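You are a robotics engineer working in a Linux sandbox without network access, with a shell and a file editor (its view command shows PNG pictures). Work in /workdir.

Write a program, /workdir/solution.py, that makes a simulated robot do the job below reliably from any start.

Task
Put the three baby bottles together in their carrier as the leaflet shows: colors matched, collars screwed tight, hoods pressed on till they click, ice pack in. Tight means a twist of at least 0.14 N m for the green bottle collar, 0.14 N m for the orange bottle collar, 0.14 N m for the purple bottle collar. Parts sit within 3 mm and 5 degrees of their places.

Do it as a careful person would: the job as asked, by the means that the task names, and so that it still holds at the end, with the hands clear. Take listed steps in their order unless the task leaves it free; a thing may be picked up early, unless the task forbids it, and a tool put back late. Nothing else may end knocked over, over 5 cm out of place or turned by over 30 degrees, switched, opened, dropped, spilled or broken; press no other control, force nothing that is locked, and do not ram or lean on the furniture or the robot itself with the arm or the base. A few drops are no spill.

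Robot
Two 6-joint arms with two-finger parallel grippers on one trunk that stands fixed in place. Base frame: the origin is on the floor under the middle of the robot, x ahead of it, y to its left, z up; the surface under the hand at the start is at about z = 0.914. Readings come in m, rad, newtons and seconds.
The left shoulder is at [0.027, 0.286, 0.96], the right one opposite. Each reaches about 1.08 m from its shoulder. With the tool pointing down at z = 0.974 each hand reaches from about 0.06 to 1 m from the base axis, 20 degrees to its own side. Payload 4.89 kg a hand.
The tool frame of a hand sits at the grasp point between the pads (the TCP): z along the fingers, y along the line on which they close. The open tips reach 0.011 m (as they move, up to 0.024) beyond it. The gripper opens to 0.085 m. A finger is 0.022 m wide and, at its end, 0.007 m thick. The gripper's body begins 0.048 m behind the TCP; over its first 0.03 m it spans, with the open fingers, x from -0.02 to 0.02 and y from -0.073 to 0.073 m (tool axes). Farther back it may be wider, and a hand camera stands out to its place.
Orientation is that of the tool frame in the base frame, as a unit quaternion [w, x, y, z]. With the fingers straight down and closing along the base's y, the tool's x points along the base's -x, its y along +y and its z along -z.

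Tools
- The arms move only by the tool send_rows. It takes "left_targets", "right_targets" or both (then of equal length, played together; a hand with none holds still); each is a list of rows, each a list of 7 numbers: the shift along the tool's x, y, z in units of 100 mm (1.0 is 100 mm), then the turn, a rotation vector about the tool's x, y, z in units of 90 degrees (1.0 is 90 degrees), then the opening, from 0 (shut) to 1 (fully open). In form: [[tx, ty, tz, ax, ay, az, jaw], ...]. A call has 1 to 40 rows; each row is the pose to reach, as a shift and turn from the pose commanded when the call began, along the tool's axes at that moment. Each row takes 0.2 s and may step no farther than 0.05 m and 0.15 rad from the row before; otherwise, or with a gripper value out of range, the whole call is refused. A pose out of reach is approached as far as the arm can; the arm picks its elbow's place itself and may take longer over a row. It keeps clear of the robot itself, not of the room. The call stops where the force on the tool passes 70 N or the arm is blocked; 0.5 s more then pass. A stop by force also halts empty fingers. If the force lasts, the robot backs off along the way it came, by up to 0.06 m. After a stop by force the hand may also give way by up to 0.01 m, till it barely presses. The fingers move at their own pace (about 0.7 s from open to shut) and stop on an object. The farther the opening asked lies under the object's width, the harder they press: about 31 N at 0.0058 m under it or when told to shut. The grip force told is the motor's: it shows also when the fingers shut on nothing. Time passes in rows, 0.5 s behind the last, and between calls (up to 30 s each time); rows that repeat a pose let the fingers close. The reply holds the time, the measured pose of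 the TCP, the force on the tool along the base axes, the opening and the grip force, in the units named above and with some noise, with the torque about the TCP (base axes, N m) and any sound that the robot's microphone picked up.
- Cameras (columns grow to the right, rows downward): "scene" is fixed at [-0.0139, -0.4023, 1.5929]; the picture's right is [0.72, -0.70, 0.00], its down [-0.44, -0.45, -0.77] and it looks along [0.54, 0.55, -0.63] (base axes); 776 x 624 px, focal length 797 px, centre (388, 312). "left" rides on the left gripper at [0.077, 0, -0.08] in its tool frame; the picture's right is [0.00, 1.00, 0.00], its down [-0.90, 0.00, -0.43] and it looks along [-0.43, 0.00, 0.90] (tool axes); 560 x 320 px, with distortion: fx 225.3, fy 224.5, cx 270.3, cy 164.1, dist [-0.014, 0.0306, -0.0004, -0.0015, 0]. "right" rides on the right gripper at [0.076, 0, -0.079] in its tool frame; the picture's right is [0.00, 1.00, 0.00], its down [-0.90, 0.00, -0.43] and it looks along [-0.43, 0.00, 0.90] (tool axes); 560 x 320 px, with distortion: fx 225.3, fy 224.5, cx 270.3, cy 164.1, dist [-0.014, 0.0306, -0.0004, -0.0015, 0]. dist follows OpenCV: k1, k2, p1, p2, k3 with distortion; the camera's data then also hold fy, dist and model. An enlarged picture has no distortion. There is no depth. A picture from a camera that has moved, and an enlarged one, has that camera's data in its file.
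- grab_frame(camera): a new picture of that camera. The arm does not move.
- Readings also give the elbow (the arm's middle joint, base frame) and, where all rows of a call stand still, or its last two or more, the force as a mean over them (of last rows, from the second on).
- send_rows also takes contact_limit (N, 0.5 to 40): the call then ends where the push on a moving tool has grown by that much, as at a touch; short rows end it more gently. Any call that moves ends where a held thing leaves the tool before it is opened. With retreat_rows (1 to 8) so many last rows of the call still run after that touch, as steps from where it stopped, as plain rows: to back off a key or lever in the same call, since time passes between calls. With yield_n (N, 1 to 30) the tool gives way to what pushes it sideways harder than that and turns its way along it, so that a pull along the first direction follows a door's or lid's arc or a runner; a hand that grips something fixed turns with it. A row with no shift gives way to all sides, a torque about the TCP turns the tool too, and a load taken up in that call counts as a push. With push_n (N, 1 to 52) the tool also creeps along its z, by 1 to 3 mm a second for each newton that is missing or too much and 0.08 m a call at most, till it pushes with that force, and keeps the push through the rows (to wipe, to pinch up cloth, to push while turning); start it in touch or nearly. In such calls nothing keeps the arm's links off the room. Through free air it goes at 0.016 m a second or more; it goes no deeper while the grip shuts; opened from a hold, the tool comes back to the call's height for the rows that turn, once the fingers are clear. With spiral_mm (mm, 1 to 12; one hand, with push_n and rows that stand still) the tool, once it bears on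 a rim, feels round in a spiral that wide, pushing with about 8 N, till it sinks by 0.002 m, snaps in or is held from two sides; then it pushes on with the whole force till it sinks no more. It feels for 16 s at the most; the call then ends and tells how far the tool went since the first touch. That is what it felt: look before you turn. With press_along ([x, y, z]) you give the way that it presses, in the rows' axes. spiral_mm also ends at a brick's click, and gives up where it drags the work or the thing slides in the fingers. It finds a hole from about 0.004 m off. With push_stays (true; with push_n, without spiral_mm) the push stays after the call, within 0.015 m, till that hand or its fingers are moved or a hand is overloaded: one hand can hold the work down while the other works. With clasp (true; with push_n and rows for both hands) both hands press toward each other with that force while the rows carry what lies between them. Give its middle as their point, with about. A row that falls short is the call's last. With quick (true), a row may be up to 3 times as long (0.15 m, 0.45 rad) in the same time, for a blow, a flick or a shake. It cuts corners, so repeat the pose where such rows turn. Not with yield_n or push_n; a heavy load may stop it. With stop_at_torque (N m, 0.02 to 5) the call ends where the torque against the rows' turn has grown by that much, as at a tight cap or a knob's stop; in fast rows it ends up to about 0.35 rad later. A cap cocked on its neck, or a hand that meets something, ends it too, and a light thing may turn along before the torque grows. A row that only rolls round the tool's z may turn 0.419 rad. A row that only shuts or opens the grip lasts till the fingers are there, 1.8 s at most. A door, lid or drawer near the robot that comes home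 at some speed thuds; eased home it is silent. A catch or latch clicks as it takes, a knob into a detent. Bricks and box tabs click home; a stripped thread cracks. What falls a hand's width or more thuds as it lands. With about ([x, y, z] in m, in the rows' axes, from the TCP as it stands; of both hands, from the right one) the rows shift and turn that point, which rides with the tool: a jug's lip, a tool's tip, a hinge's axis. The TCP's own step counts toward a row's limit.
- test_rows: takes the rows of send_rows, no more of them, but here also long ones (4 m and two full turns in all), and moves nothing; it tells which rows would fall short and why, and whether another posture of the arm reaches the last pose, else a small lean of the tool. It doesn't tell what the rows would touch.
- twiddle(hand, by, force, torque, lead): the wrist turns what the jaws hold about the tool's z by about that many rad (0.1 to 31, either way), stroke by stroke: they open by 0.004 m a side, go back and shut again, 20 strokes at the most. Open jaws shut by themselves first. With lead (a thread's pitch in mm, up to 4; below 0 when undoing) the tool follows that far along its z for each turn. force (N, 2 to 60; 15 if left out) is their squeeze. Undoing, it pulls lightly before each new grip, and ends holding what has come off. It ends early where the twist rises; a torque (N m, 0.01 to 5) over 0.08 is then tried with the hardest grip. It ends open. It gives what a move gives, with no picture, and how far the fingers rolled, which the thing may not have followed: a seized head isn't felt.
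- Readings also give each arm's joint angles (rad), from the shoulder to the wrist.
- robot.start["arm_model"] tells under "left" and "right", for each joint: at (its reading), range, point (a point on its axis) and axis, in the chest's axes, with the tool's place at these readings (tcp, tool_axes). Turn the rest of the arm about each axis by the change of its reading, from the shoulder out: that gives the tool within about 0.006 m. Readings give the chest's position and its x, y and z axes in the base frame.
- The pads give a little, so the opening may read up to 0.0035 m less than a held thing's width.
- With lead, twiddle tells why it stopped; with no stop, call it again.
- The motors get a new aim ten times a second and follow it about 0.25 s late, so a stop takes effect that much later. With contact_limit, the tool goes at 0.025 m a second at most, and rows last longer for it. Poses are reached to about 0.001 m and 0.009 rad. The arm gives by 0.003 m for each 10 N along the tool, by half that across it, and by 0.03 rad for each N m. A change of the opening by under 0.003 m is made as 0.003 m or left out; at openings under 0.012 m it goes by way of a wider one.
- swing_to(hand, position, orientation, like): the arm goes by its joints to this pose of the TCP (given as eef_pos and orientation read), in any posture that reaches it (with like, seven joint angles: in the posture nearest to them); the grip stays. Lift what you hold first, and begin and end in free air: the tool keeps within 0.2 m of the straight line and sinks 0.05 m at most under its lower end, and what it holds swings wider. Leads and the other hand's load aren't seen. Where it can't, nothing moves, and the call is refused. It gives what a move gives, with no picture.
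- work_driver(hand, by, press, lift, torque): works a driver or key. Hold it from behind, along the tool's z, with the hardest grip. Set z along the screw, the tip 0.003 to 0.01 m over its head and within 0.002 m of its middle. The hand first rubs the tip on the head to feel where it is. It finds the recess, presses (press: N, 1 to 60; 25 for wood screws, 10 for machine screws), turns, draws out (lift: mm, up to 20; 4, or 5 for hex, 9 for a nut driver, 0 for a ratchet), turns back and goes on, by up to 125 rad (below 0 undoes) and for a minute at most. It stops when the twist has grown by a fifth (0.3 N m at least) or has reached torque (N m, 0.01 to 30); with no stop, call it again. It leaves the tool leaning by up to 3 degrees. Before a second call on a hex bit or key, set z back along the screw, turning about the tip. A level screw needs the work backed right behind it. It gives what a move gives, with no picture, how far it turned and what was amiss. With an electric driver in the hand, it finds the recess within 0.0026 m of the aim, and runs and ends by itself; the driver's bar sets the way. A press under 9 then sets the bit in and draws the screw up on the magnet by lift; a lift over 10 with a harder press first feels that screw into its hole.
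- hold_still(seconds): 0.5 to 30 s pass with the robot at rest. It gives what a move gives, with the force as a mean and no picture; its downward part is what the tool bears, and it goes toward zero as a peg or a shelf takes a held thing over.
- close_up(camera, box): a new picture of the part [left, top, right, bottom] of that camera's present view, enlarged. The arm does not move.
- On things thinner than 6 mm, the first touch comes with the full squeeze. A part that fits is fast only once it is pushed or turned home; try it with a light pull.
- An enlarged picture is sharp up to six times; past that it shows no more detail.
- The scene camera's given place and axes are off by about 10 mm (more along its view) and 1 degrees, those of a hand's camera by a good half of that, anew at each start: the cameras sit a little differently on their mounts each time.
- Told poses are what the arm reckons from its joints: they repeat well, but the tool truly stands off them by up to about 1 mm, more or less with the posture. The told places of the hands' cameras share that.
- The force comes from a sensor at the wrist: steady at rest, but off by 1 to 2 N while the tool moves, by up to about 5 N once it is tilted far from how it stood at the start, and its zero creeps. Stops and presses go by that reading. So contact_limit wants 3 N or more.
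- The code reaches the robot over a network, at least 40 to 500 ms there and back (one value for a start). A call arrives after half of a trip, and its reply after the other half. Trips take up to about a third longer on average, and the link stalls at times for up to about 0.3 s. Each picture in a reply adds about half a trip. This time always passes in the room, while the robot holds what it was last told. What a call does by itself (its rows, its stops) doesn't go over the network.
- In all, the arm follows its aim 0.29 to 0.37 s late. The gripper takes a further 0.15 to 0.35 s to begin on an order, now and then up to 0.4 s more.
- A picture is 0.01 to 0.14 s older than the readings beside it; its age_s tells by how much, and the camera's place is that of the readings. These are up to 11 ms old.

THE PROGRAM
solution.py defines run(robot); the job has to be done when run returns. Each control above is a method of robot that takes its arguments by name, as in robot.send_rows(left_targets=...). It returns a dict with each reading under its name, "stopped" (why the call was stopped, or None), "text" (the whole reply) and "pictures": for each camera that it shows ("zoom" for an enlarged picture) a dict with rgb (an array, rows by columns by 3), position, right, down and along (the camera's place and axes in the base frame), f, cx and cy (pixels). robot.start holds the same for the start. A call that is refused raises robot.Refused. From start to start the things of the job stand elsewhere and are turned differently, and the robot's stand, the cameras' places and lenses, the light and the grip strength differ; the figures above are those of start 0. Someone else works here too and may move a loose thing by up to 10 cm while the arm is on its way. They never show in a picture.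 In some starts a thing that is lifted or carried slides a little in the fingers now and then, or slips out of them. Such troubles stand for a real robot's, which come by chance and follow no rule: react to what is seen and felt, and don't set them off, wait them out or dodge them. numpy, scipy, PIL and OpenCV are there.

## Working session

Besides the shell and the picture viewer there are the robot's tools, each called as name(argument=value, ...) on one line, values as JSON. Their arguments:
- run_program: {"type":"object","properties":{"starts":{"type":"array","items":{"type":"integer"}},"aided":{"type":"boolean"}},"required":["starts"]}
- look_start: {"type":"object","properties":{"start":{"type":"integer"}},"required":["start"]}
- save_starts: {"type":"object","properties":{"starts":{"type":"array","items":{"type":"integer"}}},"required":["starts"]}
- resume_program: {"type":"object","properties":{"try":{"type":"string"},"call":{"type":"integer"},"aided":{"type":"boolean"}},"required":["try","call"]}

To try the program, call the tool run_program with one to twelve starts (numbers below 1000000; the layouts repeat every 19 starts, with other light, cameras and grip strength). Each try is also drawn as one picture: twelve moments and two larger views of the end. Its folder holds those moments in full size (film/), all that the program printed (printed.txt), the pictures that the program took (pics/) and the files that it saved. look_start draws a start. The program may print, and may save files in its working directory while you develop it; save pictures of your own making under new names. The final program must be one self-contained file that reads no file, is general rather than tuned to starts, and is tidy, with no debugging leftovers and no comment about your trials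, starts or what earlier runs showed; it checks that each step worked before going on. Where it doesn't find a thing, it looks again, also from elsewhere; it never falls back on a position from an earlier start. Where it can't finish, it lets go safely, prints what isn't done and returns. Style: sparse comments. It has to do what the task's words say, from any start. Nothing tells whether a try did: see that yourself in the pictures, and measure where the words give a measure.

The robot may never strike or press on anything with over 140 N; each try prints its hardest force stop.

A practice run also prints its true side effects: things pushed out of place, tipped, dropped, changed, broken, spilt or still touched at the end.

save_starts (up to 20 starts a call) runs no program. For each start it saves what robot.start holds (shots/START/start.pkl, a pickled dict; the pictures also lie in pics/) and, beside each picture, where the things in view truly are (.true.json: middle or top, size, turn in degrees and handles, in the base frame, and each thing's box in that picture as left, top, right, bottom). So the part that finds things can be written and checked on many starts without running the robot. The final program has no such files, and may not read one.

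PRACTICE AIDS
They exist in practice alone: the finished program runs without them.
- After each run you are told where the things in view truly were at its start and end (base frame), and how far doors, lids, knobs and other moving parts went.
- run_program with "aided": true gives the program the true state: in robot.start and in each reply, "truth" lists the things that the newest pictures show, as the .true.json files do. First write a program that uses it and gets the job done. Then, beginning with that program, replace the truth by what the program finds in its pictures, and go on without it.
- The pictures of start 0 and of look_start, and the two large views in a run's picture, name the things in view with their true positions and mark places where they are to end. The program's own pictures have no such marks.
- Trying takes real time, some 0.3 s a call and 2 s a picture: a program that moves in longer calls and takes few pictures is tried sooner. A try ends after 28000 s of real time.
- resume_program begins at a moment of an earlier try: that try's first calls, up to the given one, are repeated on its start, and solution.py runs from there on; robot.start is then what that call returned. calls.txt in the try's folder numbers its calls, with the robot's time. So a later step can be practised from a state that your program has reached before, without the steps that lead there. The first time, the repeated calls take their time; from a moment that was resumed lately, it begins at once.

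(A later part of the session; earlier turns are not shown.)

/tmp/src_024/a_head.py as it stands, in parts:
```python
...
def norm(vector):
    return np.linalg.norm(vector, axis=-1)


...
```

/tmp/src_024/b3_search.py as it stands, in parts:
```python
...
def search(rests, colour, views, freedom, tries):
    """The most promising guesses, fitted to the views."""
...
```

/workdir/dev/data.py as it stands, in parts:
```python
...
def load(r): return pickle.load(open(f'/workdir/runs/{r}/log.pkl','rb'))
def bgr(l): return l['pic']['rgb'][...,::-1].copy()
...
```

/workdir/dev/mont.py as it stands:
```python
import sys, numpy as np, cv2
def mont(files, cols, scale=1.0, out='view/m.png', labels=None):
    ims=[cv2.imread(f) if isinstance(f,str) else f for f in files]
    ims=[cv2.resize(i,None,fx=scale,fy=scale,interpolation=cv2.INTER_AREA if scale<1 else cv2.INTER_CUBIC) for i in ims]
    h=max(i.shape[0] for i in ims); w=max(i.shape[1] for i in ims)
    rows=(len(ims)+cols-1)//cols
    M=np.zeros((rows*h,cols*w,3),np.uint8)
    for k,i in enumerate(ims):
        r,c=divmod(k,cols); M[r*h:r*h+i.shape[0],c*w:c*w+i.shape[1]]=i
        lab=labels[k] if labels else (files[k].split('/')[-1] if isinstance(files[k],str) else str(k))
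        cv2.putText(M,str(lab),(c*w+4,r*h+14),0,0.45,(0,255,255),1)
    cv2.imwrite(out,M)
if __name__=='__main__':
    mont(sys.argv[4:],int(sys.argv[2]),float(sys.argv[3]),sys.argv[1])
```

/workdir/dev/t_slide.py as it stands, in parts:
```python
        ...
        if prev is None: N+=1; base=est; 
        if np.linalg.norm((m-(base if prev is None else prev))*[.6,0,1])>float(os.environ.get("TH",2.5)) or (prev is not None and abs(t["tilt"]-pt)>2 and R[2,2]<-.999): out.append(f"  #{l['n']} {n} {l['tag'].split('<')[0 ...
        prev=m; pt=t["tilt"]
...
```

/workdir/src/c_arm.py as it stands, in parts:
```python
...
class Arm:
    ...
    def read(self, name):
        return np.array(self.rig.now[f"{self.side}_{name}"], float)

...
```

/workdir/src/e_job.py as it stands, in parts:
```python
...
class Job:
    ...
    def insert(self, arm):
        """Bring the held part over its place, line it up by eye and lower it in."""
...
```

run_program(starts=[82,74,47,89,12,5,90,91,92,93,94,95], aided=true)

```text
start 82: the program ran to its end; ended at 1492 s after 813 calls; force stops 0; side effects: none; picture: runs/024_start82/film.png
truly, at the start (base frame, m): bottle carrier middle [0.584, 0.177, 0.932], turned -76.0 degrees; green travel bottle middle [0.546, 0.423, 0.969], turned -75.0 degrees; vent tube middle [0.559, 0.516, 0.977], turned -89.0 degrees; bottle nipple middle [0.473, -0.036, 0.934], turned -84.0 degrees; orange travel bottle middle [0.647, 0.382, 0.969], turned -108.0 degrees; vent tube middle [0.614, 0.517, 0.977], turned -89.0 degrees; bottle nipple middle [0.532, -0.004, 0.934], turned -98.0 degrees; purple travel bottle middle [0.44, 0.356, 0.969], turned -114.0 degrees; vent tube middle [0.669, 0.518, 0.977], turned -89.0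 degrees; bottle nipple middle [0.626, -0.006, 0.934], turned -86.0 degrees; ice pack middle [0.363, 0.394, 0.951], turned -93.0 degrees; green bottle collar middle [0.601, -0.074, 0.924], turned -69.0 degrees; green bottle hood middle [0.515, -0.157, 0.937], turned -95.0 degrees; orange bottle collar middle [0.376, -0.047, 0.924], turned -80.0 degrees; orange bottle hood middle [0.682, -0.116, 0.937], turned -125.0 degrees; purple bottle collar middle [0.444, -0.096, 0.924], turned -87.0 degrees
truly, at the end (base frame, m): bottle carrier middle [0.584, 0.177, 0.932], turned -76.0 degrees; green travel bottle middle [0.549, 0.248, 0.975], turned -77.0 degrees; vent tube middle [0.617, 0.328, 0.978], turned 29.0 degrees; orange travel bottle middle [0.635, 0.358, 0.945], turned -87.0 degrees; vent tube middle [0.585, 0.099, 0.994], turned 34.0 degrees; bottle nipple middle [0.532, -0.004, 0.934], turned -98.0 degrees; purple travel bottle middle [0.585, 0.099, 0.975], turned -108.0 degrees; vent tube middle [0.549, 0.247, 0.994], turned 55.0 degrees; ice pack middle [0.628, 0.189, 0.957], turned -76.0 degrees; green bottle collar middle [0.549, 0.248, 1.03], turned -59.0 degrees; green bottle hood middle [0.549, 0.248, 1.058], turned -81.0 degrees; orange bottle collar middle [0.376, -0.047, 0.924], turned -80.0 degrees; orange bottle hood middle [0.682, -0.116, 0.937], turned -125.0 degrees; purple bottle collar middle [0.585, 0.099, 1.03], turned -72.0 degrees; purple bottle hood middle [0.585, 0.099, 1.058], turned -102.0 degrees
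orange bottle: stopped in row 6 (left hand): the held thing left the tool; the commanded pose is now the measured one
Not done: orange bottle (the orange bottle was not found)
Not done: orange vent (not reached)
Not done: orange nipple (not reached)
Not done: orange collar (not reached)
Not done: orange hood (not reached)
real 2038 cpu 43 sim 1492.3 calls 813

start 74: the program ran to its end; ended at 1352 s after 832 calls; force stops 0; side effects: none; picture: runs/024_start74/film.png
truly, at the start (base frame, m): bottle carrier middle [0.472, 0.175, 0.932], turned -78.0 degrees; green travel bottle middle [0.52, 0.366, 0.969], turned -71.0 degrees; vent tube middle [0.5, 0.498, 0.977], turned -89.0 degrees; bottle nipple middle [0.434, -0.01, 0.934], turned -73.0 degrees; orange travel bottle middle [0.642, 0.311, 0.969], turned -74.0 degrees; vent tube middle [0.555, 0.499, 0.977], turned -89.0 degrees; bottle nipple middle [0.539, -0.023, 0.934], turned -103.0 degrees; purple travel bottle middle [0.428, 0.358, 0.969], turned -90.0 degrees; vent tube middle [0.61, 0.501, 0.977], turned -89.0 degrees; bottle nipple middle [0.613, -0.004, 0.934], turned -89.0 degrees; ice pack middle [0.369, 0.496, 0.951], turned -97.0 degrees; green bottle collar middle [0.603, -0.084, 0.924], turned -101.0 degrees; green bottle hood middle [0.519, -0.157, 0.937], turned -97.0 degrees; orange bottle collar middle [0.439, -0.113, 0.924], turned -85.0 degrees; orange bottle hood middle [0.728, -0.088, 0.937], turned -117.0 degrees; purple bottle collar middle [0.512, -0.092, 0.924], turned -84.0 degrees
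truly, at the end (base frame, m): bottle carrier middle [0.472, 0.175, 0.932], turned -78.0 degrees; green travel bottle middle [0.44, 0.247, 0.975], turned -76.0 degrees; vent tube middle [0.472, 0.094, 0.994], turned -93.0 degrees; orange travel bottle middle [0.456, 0.17, 0.975], turned -123.0 degrees; vent tube middle [0.456, 0.17, 0.994], turned -82.0 degrees; purple travel bottle middle [0.472, 0.094, 0.975], turned -53.0 degrees; vent tube middle [0.44, 0.247, 0.994], turned -93.0 degrees; ice pack middle [0.516, 0.183, 0.957], turned -78.0 degrees; green bottle collar middle [0.44, 0.247, 1.03], turned -99.0 degrees; green bottle hood middle [0.44, 0.247, 1.058], turned 177.0 degrees; orange bottle collar middle [0.456, 0.17, 1.03], turned -82.0 degrees; orange bottle hood middle [0.456, 0.17, 1.058], turned -118.0 degrees; purple bottle collar middle [0.472, 0.094, 1.03], turned -16.0 degrees; purple bottle hood middle [0.472, 0.094, 1.058], turned -10.0 degrees; vent drying stand middle [0.555, 0.499, 0.963], turned -89.0 degrees
green hood: stopped in row 6 (right hand): the held thing left the tool; the commanded pose is now the measured one
orange hood: stopped in row 8 (right hand): the held thing left the tool; the commanded pose is now the measured one
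purple hood: stopped in row 7 (right hand): the held thing left the tool; the commanded pose is now the measured one
real 2022 cpu 35 sim 1351.6 calls 832

start 47: the program ran to its end; ended at 1557 s after 870 calls; force stops 0; side effects: none; picture: runs/024_start47/film.png
truly, at the start (base frame, m): bottle carrier middle [0.536, 0.18, 0.932], turned -111.0 degrees; green travel bottle middle [0.516, 0.411, 0.969], turned -89.0 degrees; vent tube middle [0.623, 0.545, 0.977], turned -121.0 degrees; bottle nipple middle [0.342, 0.101, 0.934], turned -105.0 degrees; orange travel bottle middle [0.586, 0.378, 0.969], turned -95.0 degrees; vent tube middle [0.67, 0.517, 0.977], turned -121.0 degrees; bottle nipple middle [0.448, -0.043, 0.934], turned -102.0 degrees; purple travel bottle middle [0.372, 0.252, 0.969], turned -54.0 degrees; vent tube middle [0.718, 0.488, 0.977], turned -121.0 degrees; bottle nipple middle [0.578, -0.013, 0.934], turned -75.0 degrees; ice pack middle [0.517, 0.531, 0.951], turned -89.0 degrees; green bottle collar middle [0.629, -0.084, 0.924], turned -102.0 degrees; green bottle hood middle [0.528, -0.161, 0.937], turned -91.0 degrees; orange bottle collar middle [0.377, -0.018, 0.924], turned -107.0 degrees; orange bottle hood middle [0.638, -0.2, 0.937], turned -96.0 degrees; purple bottle collar middle [0.511, -0.09, 0.924], turned -75.0 degrees
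truly, at the end (base frame, m): bottle carrier middle [0.536, 0.18, 0.932], turned -111.0 degrees; green travel bottle middle [0.55, 0.26, 0.975], turned -126.0 degrees; vent tube middle [0.522, 0.186, 0.994], turned -150.0 degrees; orange travel bottle middle [0.522, 0.186, 0.975], turned -80.0 degrees; vent tube middle [0.549, 0.26, 0.994], turned -158.0 degrees; purple travel bottle middle [0.493, 0.114, 0.975], turned -39.0 degrees; vent tube middle [0.493, 0.115, 0.994], turned -131.0 degrees; ice pack middle [0.578, 0.162, 0.957], turned -111.0 degrees; green bottle collar middle [0.55, 0.26, 1.03], turned -131.0 degrees; green bottle hood middle [0.55, 0.26, 1.058], turned -88.0 degrees; orange bottle collar middle [0.522, 0.186, 1.03], turned -127.0 degrees; orange bottle hood middle [0.522, 0.186, 1.058], turned -118.0 degrees; purple bottle collar middle [0.493, 0.114, 1.03], turned -47.0 degrees; purple bottle hood middle [0.493, 0.114, 1.058], turned -90.0 degrees
green hood: stopped in row 7 (left hand): the held thing left the tool; the commanded pose is now the measured one
ice pack: stopped in row 4 (left hand): the held thing left the tool; the commanded pose is now the measured one
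real 2180 cpu 36 sim 1557.0 calls 870

start 89: the program ran to its end; ended at 1309 s after 635 calls; force stops 0; side effects: none; picture: runs/024_start89/film.png
truly, at the start (base frame, m): bottle carrier middle [0.56, 0.172, 0.932], turned -105.0 degrees; green travel bottle middle [0.418, 0.312, 0.969], turned -90.0 degrees; vent tube middle [0.504, 0.491, 0.977], turned -84.0 degrees; bottle nipple middle [0.428, -0.022, 0.934], turned -78.0 degrees; orange travel bottle middle [0.601, 0.384, 0.969], turned -79.0 degrees; vent tube middle [0.558, 0.496, 0.977], turned -84.0 degrees; bottle nipple middle [0.543, -0.059, 0.934], turned -99.0 degrees; purple travel bottle middle [0.477, 0.39, 0.969], turned -114.0 degrees; vent tube middle [0.613, 0.502, 0.977], turned -84.0 degrees; bottle nipple middle [0.568, -0.002, 0.934], turned -81.0 degrees; ice pack middle [0.365, 0.517, 0.951], turned -98.0 degrees; green bottle collar middle [0.697, -0.015, 0.924], turned -118.0 degrees; green bottle hood middle [0.521, -0.209, 0.937], turned -111.0 degrees; orange bottle collar middle [0.34, 0.025, 0.924], turned -101.0 degrees; orange bottle hood middle [0.714, -0.171, 0.937], turned -69.0 degrees; purple bottle collar middle [0.476, -0.09, 0.924], turned -125.0 degrees
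truly, at the end (base frame, m): bottle carrier middle [0.56, 0.172, 0.932], turned -105.0 degrees; green travel bottle middle [0.563, 0.252, 0.975], turned -106.0 degrees; vent tube middle [0.523, 0.101, 0.994], turned -111.0 degrees; orange travel bottle middle [0.544, 0.177, 0.975], turned -54.0 degrees; vent tube middle [0.544, 0.177, 0.994], turned -107.0 degrees; purple travel bottle middle [0.524, 0.101, 0.975], turned -94.0 degrees; ice pack middle [0.604, 0.161, 0.957], turned -104.0 degrees; green bottle hood middle [0.563, 0.252, 1.058], turned -125.0 degrees; orange bottle collar middle [0.544, 0.177, 1.03], turned -113.0 degrees; orange bottle hood middle [0.544, 0.177, 1.058], turned -84.0 degrees; purple bottle collar middle [0.524, 0.101, 1.03], turned -140.0 degrees; purple bottle hood middle [0.524, 0.101, 1.058], turned -98.0 degrees; vent drying stand middle [0.558, 0.497, 0.963], turned -84.0 degrees
real 1965 cpu 27 sim 1308.8 calls 635

start 12: the program ran to its end; ended at 1287 s after 703 calls; force stops 0; side effects: none; picture: runs/024_start12/film.png
truly, at the start (base frame, m): bottle carrier middle [0.567, 0.202, 0.932], turned -80.0 degrees; green travel bottle middle [0.537, 0.398, 0.969], turned -90.0 degrees; vent tube middle [0.509, 0.486, 0.977], turned -92.0 degrees; bottle nipple middle [0.406, -0.005, 0.934], turned -54.0 degrees; orange travel bottle middle [0.698, 0.385, 0.969], turned -102.0 degrees; vent tube middle [0.564, 0.484, 0.977], turned -92.0 degrees; bottle nipple middle [0.542, -0.001, 0.934], turned -88.0 degrees; purple travel bottle middle [0.43, 0.313, 0.969], turned -105.0 degrees; vent tube middle [0.619, 0.482, 0.977], turned -92.0 degrees; bottle nipple middle [0.597, 0.008, 0.934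], turned -85.0 degrees; ice pack middle [0.405, 0.544, 0.951], turned -78.0 degrees; green bottle collar middle [0.627, -0.118, 0.924], turned -102.0 degrees; green bottle hood middle [0.538, -0.179, 0.937], turned -113.0 degrees; orange bottle collar middle [0.34, -0.054, 0.924], turned -100.0 degrees; orange bottle hood middle [0.65, -0.206, 0.937], turned -83.0 degrees; purple bottle collar middle [0.556, -0.081, 0.924], turned -87.0 degrees
truly, at the end (base frame, m): bottle carrier middle [0.57, 0.2, 0.932], turned -84.0 degrees; green travel bottle middle [0.545, 0.276, 0.975], turned -31.0 degrees; vent tube middle [0.553, 0.199, 0.994], turned -113.0 degrees; orange travel bottle middle [0.553, 0.199, 0.975], turned -159.0 degrees; vent tube middle [0.56, 0.123, 0.994], turned -112.0 degrees; purple travel bottle middle [0.56, 0.122, 0.975], turned -169.0 degrees; ice pack middle [0.615, 0.204, 0.957], turned -85.0 degrees; green bottle collar middle [0.545, 0.276, 1.03], turned -94.0 degrees; green bottle hood middle [0.545, 0.276, 1.058], turned -84.0 degrees; orange bottle collar middle [0.553, 0.199, 1.03], turned -107.0 degrees; orange bottle hood middle [0.553, 0.199, 1.058], turned -77.0 degrees; purple bottle collar middle [0.56, 0.122, 1.03], turned -97.0 degrees; purple bottle hood middle [0.56, 0.122, 1.058], turned -105.0 degrees; vent drying stand middle [0.564, 0.484, 0.963], turned -92.0 degrees
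green hood: stopped in row 8 (left hand): the held thing left the tool; the commanded pose is now the measured one
real 1898 cpu 30 sim 1287.0 calls 703

start 5: the program ran to its end; ended at 1261 s after 782 calls; force stops 0; side effects: none; picture: runs/024_start5/film.png
truly, at the start (base frame, m): bottle carrier middle [0.529, 0.182, 0.932], turned -73.0 degrees; green travel bottle middle [0.513, 0.374, 0.969], turned -80.0 degrees; vent tube middle [0.534, 0.489, 0.977], turned -56.0 degrees; bottle nipple middle [0.461, 0.002, 0.934], turned -87.0 degrees; orange travel bottle middle [0.666, 0.319, 0.969], turned -88.0 degrees; vent tube middle [0.579, 0.52, 0.977], turned -56.0 degrees; bottle nipple middle [0.523, -0.007, 0.934], turned -106.0 degrees; purple travel bottle middle [0.391, 0.394, 0.969], turned -127.0 degrees; vent tube middle [0.625, 0.551, 0.977], turned -56.0 degrees; bottle nipple middle [0.666, -0.002, 0.934], turned -115.0 degrees; ice pack middle [0.399, 0.565, 0.951], turned -74.0 degrees; green bottle collar middle [0.623, -0.088, 0.924], turned -87.0 degrees; green bottle hood middle [0.522, -0.177, 0.937], turned -111.0 degrees; orange bottle collar middle [0.358, -0.008, 0.924], turned -104.0 degrees; orange bottle hood middle [0.662, -0.189, 0.937], turned -95.0 degrees; purple bottle collar middle [0.543, -0.099, 0.924], turned -69.0 degrees
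truly, at the end (base frame, m): bottle carrier middle [0.53, 0.182, 0.932], turned -73.0 degrees; green travel bottle middle [0.491, 0.252, 0.975], turned -66.0 degrees; vent tube middle [0.537, 0.103, 0.994], turned -57.0 degrees; orange travel bottle middle [0.513, 0.178, 0.975], turned 176.0 degrees; vent tube middle [0.514, 0.178, 0.994], turned -63.0 degrees; purple travel bottle middle [0.536, 0.103, 0.975], turned -173.0 degrees; ice pack middle [0.574, 0.195, 0.957], turned -73.0 degrees; green bottle collar middle [0.491, 0.252, 1.03], turned -58.0 degrees; green bottle hood middle [0.491, 0.252, 1.058], turned -94.0 degrees; orange bottle collar middle [0.513, 0.178, 1.03], turned -66.0 degrees; orange bottle hood middle [0.513, 0.178, 1.058], turned -79.0 degrees; purple bottle collar middle [0.536, 0.103, 1.03], turned -103.0 degrees; purple bottle hood middle [0.536, 0.103, 1.058], turned -95.0 degrees; vent drying stand middle [0.579, 0.52, 0.963], turned -56.0 degrees
orange bottle: stopped in row 6 (left hand): the held thing left the tool; the commanded pose is now the measured one
purple collar: stopped in row 6 (right hand): the held thing left the tool; the commanded pose is now the measured one
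real 1833 cpu 34 sim 1261.2 calls 782

start 90: the program ran to its end; ended at 1852 s after 992 calls; force stops 0; side effects: none; picture: runs/024_start90/film.png
truly, at the start (base frame, m): bottle carrier middle [0.537, 0.2, 0.932], turned -74.0 degrees; green travel bottle middle [0.535, 0.398, 0.969], turned -76.0 degrees; vent tube middle [0.594, 0.512, 0.977], turned -75.0 degrees; bottle nipple middle [0.342, 0.076, 0.934], turned -117.0 degrees; orange travel bottle middle [0.678, 0.393, 0.969], turned -65.0 degrees; vent tube middle [0.647, 0.526, 0.977], turned -75.0 degrees; bottle nipple middle [0.419, 0.008, 0.934], turned -84.0 degrees; purple travel bottle middle [0.447, 0.407, 0.969], turned -118.0 degrees; vent tube middle [0.7, 0.54, 0.977], turned -75.0 degrees; bottle nipple middle [0.619, -0.027, 0.934], turned -96.0 degrees; ice pack middle [0.377, 0.401, 0.951], turned -88.0 degrees; green bottle collar middle [0.644, -0.101, 0.924], turned -68.0 degrees; green bottle hood middle [0.511, -0.161, 0.937], turned -86.0 degrees; orange bottle collar middle [0.354, -0.006, 0.924], turned -113.0 degrees; orange bottle hood middle [0.668, -0.187, 0.937], turned -114.0 degrees; purple bottle collar middle [0.486, -0.078, 0.924], turned -81.0 degrees
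truly, at the end (base frame, m): bottle carrier middle [0.537, 0.2, 0.932], turned -74.0 degrees; green travel bottle middle [0.5, 0.269, 0.975], turned -69.0 degrees; vent tube middle [0.543, 0.121, 0.994], turned -73.0 degrees; orange travel bottle middle [0.521, 0.194, 0.975], turned -105.0 degrees; vent tube middle [0.5, 0.269, 0.994], turned -69.0 degrees; purple travel bottle middle [0.543, 0.12, 0.975], turned -71.0 degrees; vent tube middle [0.521, 0.194, 0.994], turned -67.0 degrees; bottle nipple middle [0.522, 0.194, 1.052], turned -93.0 degrees; ice pack middle [0.58, 0.212, 0.957], turned -74.0 degrees; green bottle collar middle [0.5, 0.269, 1.03], turned -39.0 degrees; green bottle hood middle [0.5, 0.269, 1.058], turned -70.0 degrees; orange bottle collar middle [0.521, 0.194, 1.03], turned -96.0 degrees; orange bottle hood middle [0.682, -0.038, 0.934], turned -169.0 degrees; purple bottle collar middle [0.543, 0.12, 1.03], turned -54.0 degrees; purple bottle hood middle [0.543, 0.12, 1.058], turned -71.0 degrees
orange hood: stopped in row 8 (right hand): the held thing left the tool; the commanded pose is now the measured one
Not done: orange hood (the orange hood could not be gripped)
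real 2392 cpu 51 sim 1851.7 calls 992

start 91: the program ran to its end; ended at 1117 s after 651 calls; force stops 0; side effects: none; picture: runs/024_start91/film.png
truly, at the start (base frame, m): bottle carrier middle [0.493, 0.161, 0.932], turned -113.0 degrees; green travel bottle middle [0.507, 0.402, 0.969], turned -73.0 degrees; vent tube middle [0.619, 0.519, 0.977], turned -110.0 degrees; bottle nipple middle [0.427, -0.025, 0.934], turned -106.0 degrees; orange travel bottle middle [0.711, 0.325, 0.969], turned -68.0 degrees; vent tube middle [0.67, 0.501, 0.977], turned -110.0 degrees; bottle nipple middle [0.493, -0.011, 0.934], turned -82.0 degrees; purple travel bottle middle [0.377, 0.405, 0.969], turned -129.0 degrees; vent tube middle [0.722, 0.482, 0.977], turned -110.0 degrees; bottle nipple middle [0.623, -0.011, 0.934], turned -85.0 degrees; ice pack middle [0.46, 0.535, 0.951], turned -87.0 degrees; green bottle collar middle [0.631, -0.076, 0.924], turned -90.0 degrees; green bottle hood middle [0.545, -0.164, 0.937], turned -91.0 degrees; orange bottle collar middle [0.451, -0.102, 0.924], turned -60.0 degrees; orange bottle hood middle [0.607, -0.222, 0.937], turned -95.0 degrees; purple bottle collar middle [0.535, -0.089, 0.924], turned -102.0 degrees
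truly, at the end (base frame, m): bottle carrier middle [0.493, 0.161, 0.932], turned -113.0 degrees; green travel bottle middle [0.507, 0.24, 0.975], turned -114.0 degrees; vent tube middle [0.506, 0.239, 0.994], turned -149.0 degrees; orange travel bottle middle [0.477, 0.168, 0.975], turned -67.0 degrees; vent tube middle [0.448, 0.097, 0.994], turned -159.0 degrees; purple travel bottle middle [0.447, 0.096, 0.975], turned -132.0 degrees; vent tube middle [0.477, 0.168, 0.994], turned -153.0 degrees; ice pack middle [0.534, 0.144, 0.957], turned -113.0 degrees; green bottle collar middle [0.507, 0.24, 1.03], turned -122.0 degrees; green bottle hood middle [0.507, 0.24, 1.058], turned -114.0 degrees; orange bottle collar middle [0.477, 0.168, 1.03], turned -94.0 degrees; orange bottle hood middle [0.477, 0.168, 1.058], turned -119.0 degrees; purple bottle collar middle [0.447, 0.096, 1.03], turned -100.0 degrees; purple bottle hood middle [0.447, 0.096, 1.058], turned -97.0 degrees
real 1762 cpu 27 sim 1117.1 calls 651

start 92: the program ran to its end; ended at 1114 s after 645 calls; force stops 0; side effects: none; picture: runs/024_start92/film.png
truly, at the start (base frame, m): bottle carrier middle [0.558, 0.189, 0.932], turned -91.0 degrees; green travel bottle middle [0.436, 0.309, 0.969], turned -93.0 degrees; vent tube middle [0.492, 0.55, 0.977], turned -98.0 degrees; bottle nipple middle [0.343, 0.017, 0.934], turned -63.0 degrees; orange travel bottle middle [0.567, 0.429, 0.969], turned -94.0 degrees; vent tube middle [0.547, 0.543, 0.977], turned -98.0 degrees; bottle nipple middle [0.467, 0.008, 0.934], turned -90.0 degrees; purple travel bottle middle [0.419, 0.421, 0.969], turned -91.0 degrees; vent tube middle [0.601, 0.536, 0.977], turned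 -98.0 degrees; bottle nipple middle [0.686, -0.002, 0.934], turned -62.0 degrees; ice pack middle [0.394, 0.535, 0.951], turned -103.0 degrees; green bottle collar middle [0.602, -0.099, 0.924], turned -94.0 degrees; green bottle hood middle [0.532, -0.159, 0.937], turned -81.0 degrees; orange bottle collar middle [0.393, -0.085, 0.924], turned -85.0 degrees; orange bottle hood middle [0.724, -0.07, 0.937], turned -110.0 degrees; purple bottle collar middle [0.533, -0.075, 0.924], turned -84.0 degrees
truly, at the end (base frame, m): bottle carrier middle [0.558, 0.189, 0.932], turned -91.0 degrees; green travel bottle middle [0.542, 0.266, 0.975], turned -107.0 degrees; vent tube middle [0.541, 0.11, 0.994], turned -116.0 degrees; orange travel bottle middle [0.541, 0.19, 0.975], turned -61.0 degrees; vent tube middle [0.542, 0.19, 0.994], turned -111.0 degrees; purple travel bottle middle [0.541, 0.11, 0.975], turned -64.0 degrees; ice pack middle [0.604, 0.189, 0.957], turned -90.0 degrees; green bottle hood middle [0.542, 0.266, 1.058], turned -81.0 degrees; orange bottle collar middle [0.541, 0.19, 1.03], turned -86.0 degrees; orange bottle hood middle [0.541, 0.19, 1.058], turned -109.0 degrees; purple bottle collar middle [0.541, 0.11, 1.03], turned -92.0 degrees; purple bottle hood middle [0.541, 0.11, 1.058], turned -116.0 degrees; vent drying stand middle [0.547, 0.543, 0.963], turned -98.0 degrees
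real 1720 cpu 26 sim 1114.3 calls 645

start 93: the program ran to its end; ended at 1537 s after 855 calls; force stops 0; side effects: tb ice on the floor; picture: runs/024_start93/film.png
truly, at the start (base frame, m): bottle carrier middle [0.472, 0.175, 0.932], turned -78.0 degrees; green travel bottle middle [0.52, 0.366, 0.969], turned -71.0 degrees; vent tube middle [0.5, 0.498, 0.977], turned -89.0 degrees; bottle nipple middle [0.434, -0.01, 0.934], turned -73.0 degrees; orange travel bottle middle [0.642, 0.311, 0.969], turned -74.0 degrees; vent tube middle [0.555, 0.499, 0.977], turned -89.0 degrees; bottle nipple middle [0.539, -0.023, 0.934], turned -103.0 degrees; purple travel bottle middle [0.428, 0.358, 0.969], turned -90.0 degrees; vent tube middle [0.61, 0.501, 0.977], turned -89.0 degrees; bottle nipple middle [0.613, -0.004, 0.934], turned -89.0 degrees; ice pack middle [0.369, 0.496, 0.951], turned -97.0 degrees; green bottle collar middle [0.603, -0.084, 0.924], turned -101.0 degrees; green bottle hood middle [0.519, -0.157, 0.937], turned -97.0 degrees; orange bottle collar middle [0.439, -0.113, 0.924], turned -85.0 degrees; orange bottle hood middle [0.728, -0.088, 0.937], turned -117.0 degrees; purple bottle collar middle [0.512, -0.092, 0.924], turned -84.0 degrees
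truly, at the end (base frame, m): bottle carrier middle [0.472, 0.175, 0.932], turned -78.0 degrees; green travel bottle middle [0.439, 0.248, 0.975], turned -73.0 degrees; vent tube middle [0.471, 0.094, 0.994], turned -87.0 degrees; orange travel bottle middle [0.455, 0.172, 0.975], turned -125.0 degrees; vent tube middle [0.454, 0.172, 0.994], turned -94.0 degrees; purple travel bottle middle [0.471, 0.094, 0.975], turned -142.0 degrees; vent tube middle [0.439, 0.248, 0.994], turned -94.0 degrees; ice pack middle [-0.067, 0.449, 0.01], turned -78.0 degrees; green bottle collar middle [0.439, 0.248, 1.03], turned -94.0 degrees; green bottle hood middle [0.439, 0.248, 1.058], turned -86.0 degrees; orange bottle collar middle [0.455, 0.172, 1.03], turned -80.0 degrees; orange bottle hood middle [0.455, 0.172, 1.058], turned -150.0 degrees; purple bottle collar middle [0.471, 0.094, 1.03], turned -19.0 degrees; purple bottle hood middle [0.471, 0.094, 1.058], turned -80.0 degrees; vent drying stand middle [0.555, 0.499, 0.963], turned -89.0 degrees
ice pack: stopped in row 8 (left hand): the held thing left the tool; the commanded pose is now the measured one
ice pack: stopped in row 6 (left hand): the held thing left the tool; the commanded pose is now the measured one
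Not done: ice pack (the ice pack was not found)
real 2100 cpu 30 sim 1537.1 calls 855

start 94: the program ran to its end; ended at 1283 s after 664 calls; force stops 0; side effects: none; picture: runs/024_start94/film.png
truly, at the start (base frame, m): bottle carrier middle [0.488, 0.193, 0.932], turned -80.0 degrees; green travel bottle middle [0.53, 0.383, 0.969], turned -79.0 degrees; vent tube middle [0.614, 0.538, 0.977], turned -117.0 degrees; bottle nipple middle [0.325, 0.082, 0.934], turned -96.0 degrees; orange travel bottle middle [0.613, 0.378, 0.969], turned -64.0 degrees; vent tube middle [0.663, 0.513, 0.977], turned -117.0 degrees; bottle nipple middle [0.54, -0.026, 0.934], turned -84.0 degrees; purple travel bottle middle [0.389, 0.414, 0.969], turned -61.0 degrees; vent tube middle [0.711, 0.488, 0.977], turned -117.0 degrees; bottle nipple middle [0.596, 0.0, 0.934], turned -86.0 degrees; ice pack middle [0.391, 0.525, 0.951], turned -75.0 degrees; green bottle collar middle [0.613, -0.09, 0.924], turned -99.0 degrees; green bottle hood middle [0.534, -0.201, 0.937], turned -116.0 degrees; orange bottle collar middle [0.379, -0.029, 0.924], turned -82.0 degrees; orange bottle hood middle [0.696, -0.134, 0.937], turned -79.0 degrees; purple bottle collar middle [0.536, -0.096, 0.924], turned -80.0 degrees
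truly, at the end (base frame, m): bottle carrier middle [0.488, 0.193, 0.932], turned -80.0 degrees; green travel bottle middle [0.46, 0.266, 0.975], turned -83.0 degrees; vent tube middle [0.471, 0.189, 0.994], turned -129.0 degrees; orange travel bottle middle [0.471, 0.188, 0.975], turned -122.0 degrees; vent tube middle [0.46, 0.266, 0.994], turned -120.0 degrees; purple travel bottle middle [0.484, 0.114, 0.975], turned -47.0 degrees; vent tube middle [0.483, 0.114, 0.994], turned -112.0 degrees; ice pack middle [0.532, 0.201, 0.957], turned -80.0 degrees; green bottle collar middle [0.46, 0.266, 1.03], turned -94.0 degrees; green bottle hood middle [0.46, 0.266, 1.058], turned -106.0 degrees; orange bottle collar middle [0.471, 0.188, 1.03], turned -85.0 degrees; orange bottle hood middle [0.471, 0.188, 1.058], turned -69.0 degrees; purple bottle collar middle [0.484, 0.114, 1.03], turned -70.0 degrees; purple bottle hood middle [0.484, 0.114, 1.058], turned -125.0 degrees
real 1925 cpu 25 sim 1282.8 calls 664

start 95: the program ran to its end; ended at 1143 s after 669 calls; force stops 0; side effects: none; picture: runs/024_start95/film.png
truly, at the start (base frame, m): bottle carrier middle [0.525, 0.189, 0.932], turned -65.0 degrees; green travel bottle middle [0.539, 0.429, 0.969], turned -109.0 degrees; vent tube middle [0.471, 0.545, 0.977], turned -92.0 degrees; bottle nipple middle [0.431, -0.004, 0.934], turned -91.0 degrees; orange travel bottle middle [0.624, 0.418, 0.969], turned -95.0 degrees; vent tube middle [0.525, 0.543, 0.977], turned -92.0 degrees; bottle nipple middle [0.523, -0.008, 0.934], turned -101.0 degrees; purple travel bottle middle [0.361, 0.391, 0.969], turned -80.0 degrees; vent tube middle [0.58, 0.541, 0.977], turned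 -92.0 degrees; bottle nipple middle [0.612, 0.008, 0.934], turned -77.0 degrees; ice pack middle [0.399, 0.537, 0.951], turned -93.0 degrees; green bottle collar middle [0.597, -0.07, 0.924], turned -92.0 degrees; green bottle hood middle [0.515, -0.175, 0.937], turned -84.0 degrees; orange bottle collar middle [0.349, -0.026, 0.924], turned -94.0 degrees; orange bottle hood middle [0.67, -0.16, 0.937], turned -113.0 degrees; purple bottle collar middle [0.42, -0.09, 0.924], turned -123.0 degrees
truly, at the end (base frame, m): bottle carrier middle [0.525, 0.189, 0.932], turned -65.0 degrees; green travel bottle middle [0.477, 0.253, 0.975], turned -106.0 degrees; vent tube middle [0.509, 0.182, 0.994], turned -83.0 degrees; orange travel bottle middle [0.509, 0.182, 0.975], turned -131.0 degrees; vent tube middle [0.544, 0.111, 0.994], turned -80.0 degrees; purple travel bottle middle [0.544, 0.111, 0.975], turned -112.0 degrees; vent tube middle [0.476, 0.254, 0.994], turned -94.0 degrees; ice pack middle [0.567, 0.208, 0.957], turned -64.0 degrees; green bottle collar middle [0.477, 0.253, 1.03], turned -80.0 degrees; green bottle hood middle [0.477, 0.253, 1.058], turned -59.0 degrees; orange bottle collar middle [0.509, 0.182, 1.03], turned -76.0 degrees; orange bottle hood middle [0.509, 0.182, 1.058], turned -88.0 degrees; purple bottle collar middle [0.544, 0.111, 1.03], turned -99.0 degrees; purple bottle hood middle [0.544, 0.111, 1.058], turned -33.0 degrees; vent drying stand middle [0.525, 0.543, 0.963], turned -92.0 degrees
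real 1739 cpu 26 sim 1143.1 calls 669
```

```bash
cd /workdir; for s in 82 90 93; do echo == $s; grep -v " test " runs/024_start$s/trace.txt | sed 's/ \+/ /g; s/; the commanded pose is now the measured one//' | grep -B2 -A22 -m1 "held thing left" | cut -c1-170; done
```

```text
== 82
 124.5 #67 follow orange bottle shift 0.2 0.44 err [-1.3 -0.7 0.3] true tilt 0
 127.2 #68 take orange bottle left gap 0.0508 37.3 yaw -0.00 lean 0
 129.7 #69 ! send_rows rows<go<move stopped in row 6 (left hand): the held thing left the tool ['heard: thud']
 156.8 #86 identify orange bottle True [629.8 454.4 940.1] tilt 90 score 0.52 err [ 0.8 -2.6 -3.9] true tilt 86
 169.6 #93 follow orange bottle shift 2.4 0.41 err [ 0.8 -4.8 -3.9] true tilt 86
 179.0 #98 follow orange bottle shift 2.8 0.32 err [ 0.1 -7. -3.9] true tilt 86
 182.3 #99 take orange bottle left gap 0.0504 25.5 yaw -1.38 lean 5
 186.3 #102 measure_hold [22.8 0.4 19. ] pitch 95.0 0.31 err [ 1.7 -5.3 -3.6] true tilt 86
 194.4 #107 measure_hold [24. -0. 19.] pitch 95.0 0.12 err [ 3.2 0. -2.4] true tilt 87
 198.3 #109 lower short 27.9 yaw -0.24 F [-0.6 -0.1 -0.8]
 202.3 #111 set_down [ 665.7 359.7 1054.3] lean 5
 226.0 #126 identify orange bottle False False False
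 250.4 #141 identify orange bottle False False False
 276.2 #154 identify orange bottle False False False
 301.8 #169 identify orange bottle False False False
 327.2 #184 identify orange bottle False False False
 352.7 #199 identify orange bottle False False False
 364.8 #205 follow purple bottle shift 0.6 0.59 err [-0.5 -0.9 0.3] true tilt 0
 374.1 #210 follow purple bottle shift 0.3 0.51 err [-0.5 -1.2 0.3] true tilt 0
 377.2 #211 take purple bottle left gap 0.0517 41.4 yaw 0.00 lean 0
 380.6 #214 measure_hold [ 0. -0.5 21.2] pitch 0.0 0.51 err [-0.9 -1.2 0.4] true tilt 0
 384.6 #217 measure_hold [ 0.5 0.2 21.2] pitch 0.0 0.49 err [-0.5 -0.3 -0.2] true tilt 0
 387.2 #219 measure_hold [-0. -0.4 21.2] pitch -0.0 0.51 err [-0.2 -0.8 0.2] true tilt 0
 395.3 #223 lower short -0.3 yaw -0.01 F [0.4 0.4 1.1]
 400.5 #227 confirm purple bottle err [-0.3 -0.9 0.3] true tilt 0
== 90
1076.8 #562 follow orange hood shift 0.1 0.83 err [ 0.7 -0.3 0.1] true tilt 0
1079.7 #563 take orange hood right gap 0.0425 13.9 yaw -0.00 lean 0
1082.1 #564 ! send_rows rows<go<move stopped in row 8 (right hand): the held thing left the tool ['heard: thud']
1108.0 #581 identify orange hood True [684.3 -2.6 934.9] tilt 112 score 0.88 err [ 1.3 -0.6 0.9] true tilt 110
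1118.5 #586 follow orange hood shift 0.8 0.83 err [ 1.1 -0.2 0.9] true tilt 110
1127.4 #591 follow orange hood shift 1.0 0.81 err [ 1.3 -0.8 0.9] true tilt 110
1154.8 #608 identify orange hood True [684.1 -4.8 934.9] tilt 112 score 0.88 err [1.1 0.2 0.9] true tilt 110
1165.4 #613 follow orange hood shift 0.7 0.83 err [0.6 0.4 0.9] true tilt 110
1174.4 #618 follow orange hood shift 1.2 0.81 err [ 1.1 -0.5 0.9] true tilt 110
1202.2 #635 identify orange hood True [683.9 -7.5 934.9] tilt 112 score 0.88 err [ 0.9 -0.5 0.9] true tilt 110
1212.7 #639 follow orange hood shift 0.8 0.81 err [ 0.5 -0.2 0.9] true tilt 110
1221.6 #644 follow orange hood shift 0.8 0.80 err [ 0.6 -1. 0.9] true tilt 110
1249.1 #661 identify orange hood True [683.9 -9.8 934.9] tilt 112 score 0.88 err [ 0.9 -0.8 0.9] true tilt 110
1259.5 #665 follow orange hood shift 1.0 0.81 err [ 0.4 -0.3 0.9] true tilt 110
1267.1 #669 follow orange hood shift 1.2 0.85 err [ 0.3 -1.1 0.9] true tilt 110
1294.3 #686 identify orange hood True [683.9 -12. 934.9] tilt 112 score 0.88 err [ 0.9 -0. 0.9] true tilt 110
1304.9 #690 follow orange hood shift 1.0 0.81 err [0.2 0.3 0.9] true tilt 110
1313.9 #695 follow orange hood shift 0.4 0.84 err [0.2 0. 0.9] true tilt 110
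1341.3 #712 identify orange hood True [683.5 -15.1 934.9] tilt 112 score 0.89 err [ 1.5 -0.1 0.9] true tilt 110
1352.0 #716 follow orange hood shift 0.8 0.82 err [1. 0.1 0.9] true tilt 110
1360.9 #721 follow orange hood shift 0.3 0.82 err [0.9 0. 0.9] true tilt 110
1388.5 #738 identify orange hood True [683.8 -17.5 934.9] tilt 112 score 0.90 err [ 0.8 -0.5 -0.1] true tilt 112
1399.2 #742 follow orange hood shift 0.3 0.84 err [ 0.6 -0.5 -0.1] true tilt 112
1408.1 #747 follow orange hood shift 0.5 0.78 err [ 0.4 -0.8 -0.1] true tilt 112
1412.2 #749 TROUBLE in take the orange hood could not be gripped
== 93
1187.0 #642 follow ice pack shift 0.3 0.89 err [-1.5 0.4 0.5] true tilt 0
1189.9 #643 take ice pack left gap 0.02 17.9 yaw 1.44 lean 0
1192.3 #644 ! send_rows rows<go<move stopped in row 8 (left hand): the held thing left the tool ['heard: thud']
1220.6 #662 identify ice pack True [316.8 464.6 923.6] tilt 90 score 0.85 err [-2.2 -1.4 -0.4] true tilt 90
1236.6 #668 follow ice pack shift 0.0 0.85 err [-2.2 -1.4 -0.4] true tilt 90
1245.0 #672 follow ice pack shift 0.0 0.85 err [-2.2 -1.4 -0.4] true tilt 90
1246.9 #673 take ice pack left gap 0.0752 18.0 yaw 1.17 lean 31
1248.8 #674 ! send_rows rows<go<move stopped in row 6 (left hand): the held thing left the tool ['heard: thud']
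1276.8 #691 identify ice pack False False False
1298.9 #706 identify ice pack False False False
1323.0 #719 identify ice pack False False False
1346.2 #734 identify ice pack False False False
1369.5 #749 identify ice pack False False False
1392.6 #764 identify ice pack False False False
1417.1 #780 identify ice pack False False False
1439.4 #795 identify ice pack False False False
1463.9 #808 identify ice pack False False False
1487.2 #823 identify ice pack False False False
1510.0 #838 identify ice pack False False False
1533.1 #853 identify ice pack False False False
```

```bash
cd /workdir && python - <<'E'
import sys; sys.path.insert(0,'dev')
from data import *
ims=[]
for s,k in ((82,'orange bottle'),(90,'orange hood'),(93,'ice')):
    t=open(f'runs/024_start{s}/trace.txt').read(); n=int(re.search(r'#(\d+) +! [^\n]*held thing left',t).group(1))
    L=[l for l in load(f'024_start{s}') if l['n']>n]
    ims+=[bgr(L[i]) for i in ((0,2,4) if s==82 else (2,5,6) if s==90 else (0,2,5))]
mont(ims,3,.85,out='/tmp/a.png')
E
```

```text
(no output)
```

View /tmp/a.png

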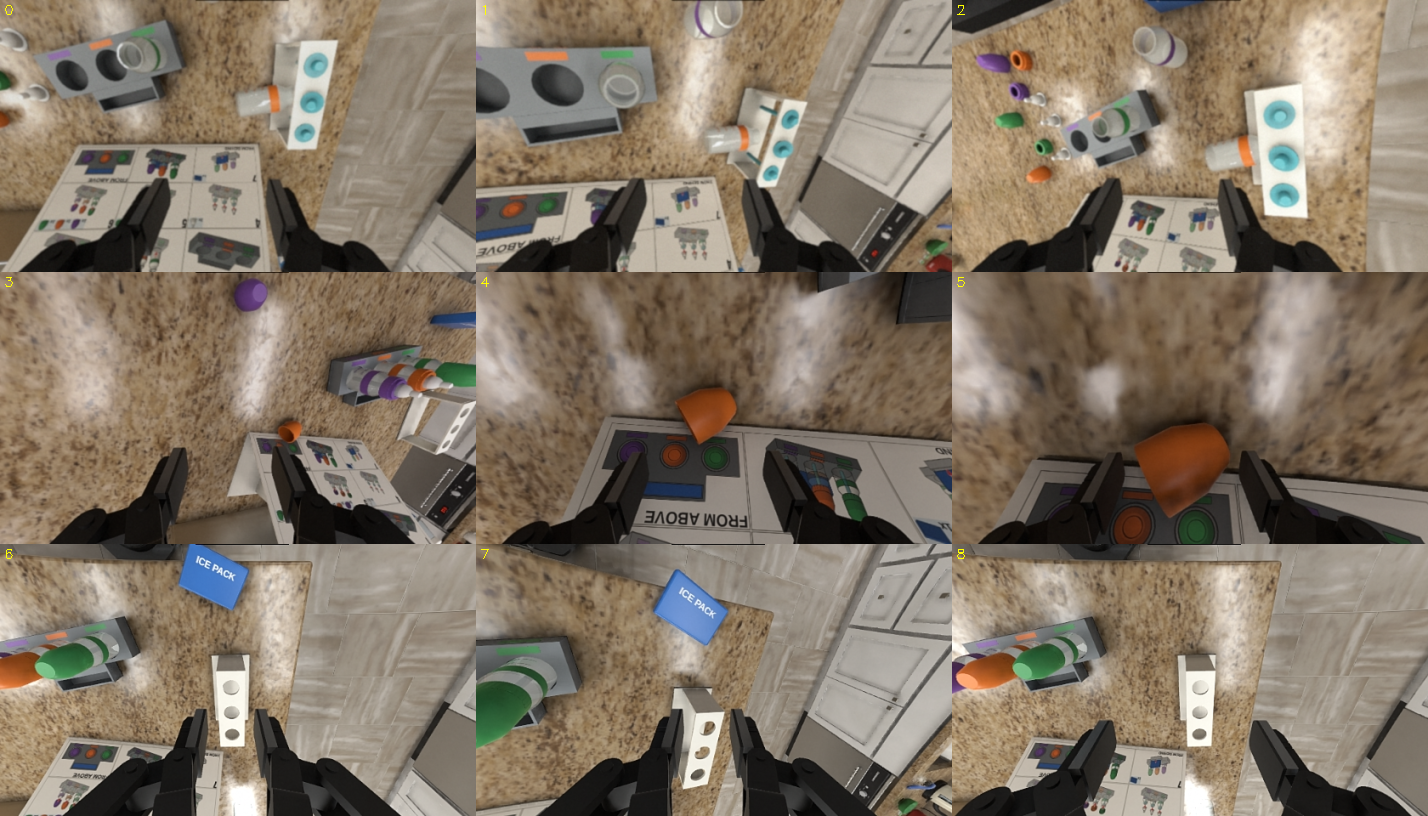

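```bash
cd /workdir && cat > dev/t_mv.py <<'E'
import sys; sys.path.insert(0,'dev')
from data import *
for d in sorted(glob.glob('runs/02[0-4]_*')):
    t=open(d+'/trace.txt').read()
    if 'held thing left' in t or 'shift None' not in t and not re.search(r'shift (1[2-9]|[2-9]\d)\.',t): continue
    L=load(d[5:]); T0={}
    for l in L[:14]:
        for x in l['truth']:
            if not any(np.linalg.norm(np.subtract(x['centre'],c))<.005 for c in T0.get(x['name'],[])): T0.setdefault(x['name'],[]).append(x['centre'])
    car=np.array(T0['bottle carrier'][0]); done=set(); lastseen={}
    for l in L[14:]:
        for x in l['truth']:
            c=np.array(x['centre'])
            if x['name'] not in T0: continue
            ds=[np.linalg.norm(c-o) for o in T0[x['name']]]; o=T0[x['name']][int(np.argmin(ds))]
            if min(ds)<.005: lastseen[(x['name'],tuple(o))]=l['n']
            elif abs(c[2]-o[2])<.002 and x['name'] not in done:
                done.add(x['name']); tr=[s for s in t.split('\n') if f" #{l['n']} " in s]
                print(d[5:],x['name'],f'moved {min(ds)*1e3:.0f}','last',lastseen.get((x['name'],tuple(o))),'seen',l['n'],l['tag'][:12],'|',' '.join(tr[0].split()[2:7]) if tr else '')
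E
python dev/t_mv.py
```

```text
020_start61 orange bottle collar moved 81 last 312 seen 315 follow<take< | follow orange collar shift None
020_start62 bottle nipple moved 68 last 173 seen 178 follow<take< | follow green nipple shift None
020_start65 bottle nipple moved 20 last 190 seen 208 follow<take< | follow orange nipple shift None
020_start67 orange bottle collar moved 87 last 314 seen 319 follow<take< | follow orange collar shift None
021_start78 bottle nipple moved 73 last 174 seen 179 follow<take< | follow green nipple shift None
021_start81 purple bottle collar moved 73 last 561 seen 566 follow<take< | follow purple collar shift None
021_start82 bottle nipple moved 57 last 178 seen 182 follow<take< | follow green nipple shift None
022_start85 bottle nipple moved 98 last 224 seen 229 follow<take< | follow orange nipple shift None
023_start66 bottle nipple moved 57 last 200 seen 205 follow<take< | follow green nipple shift None
```

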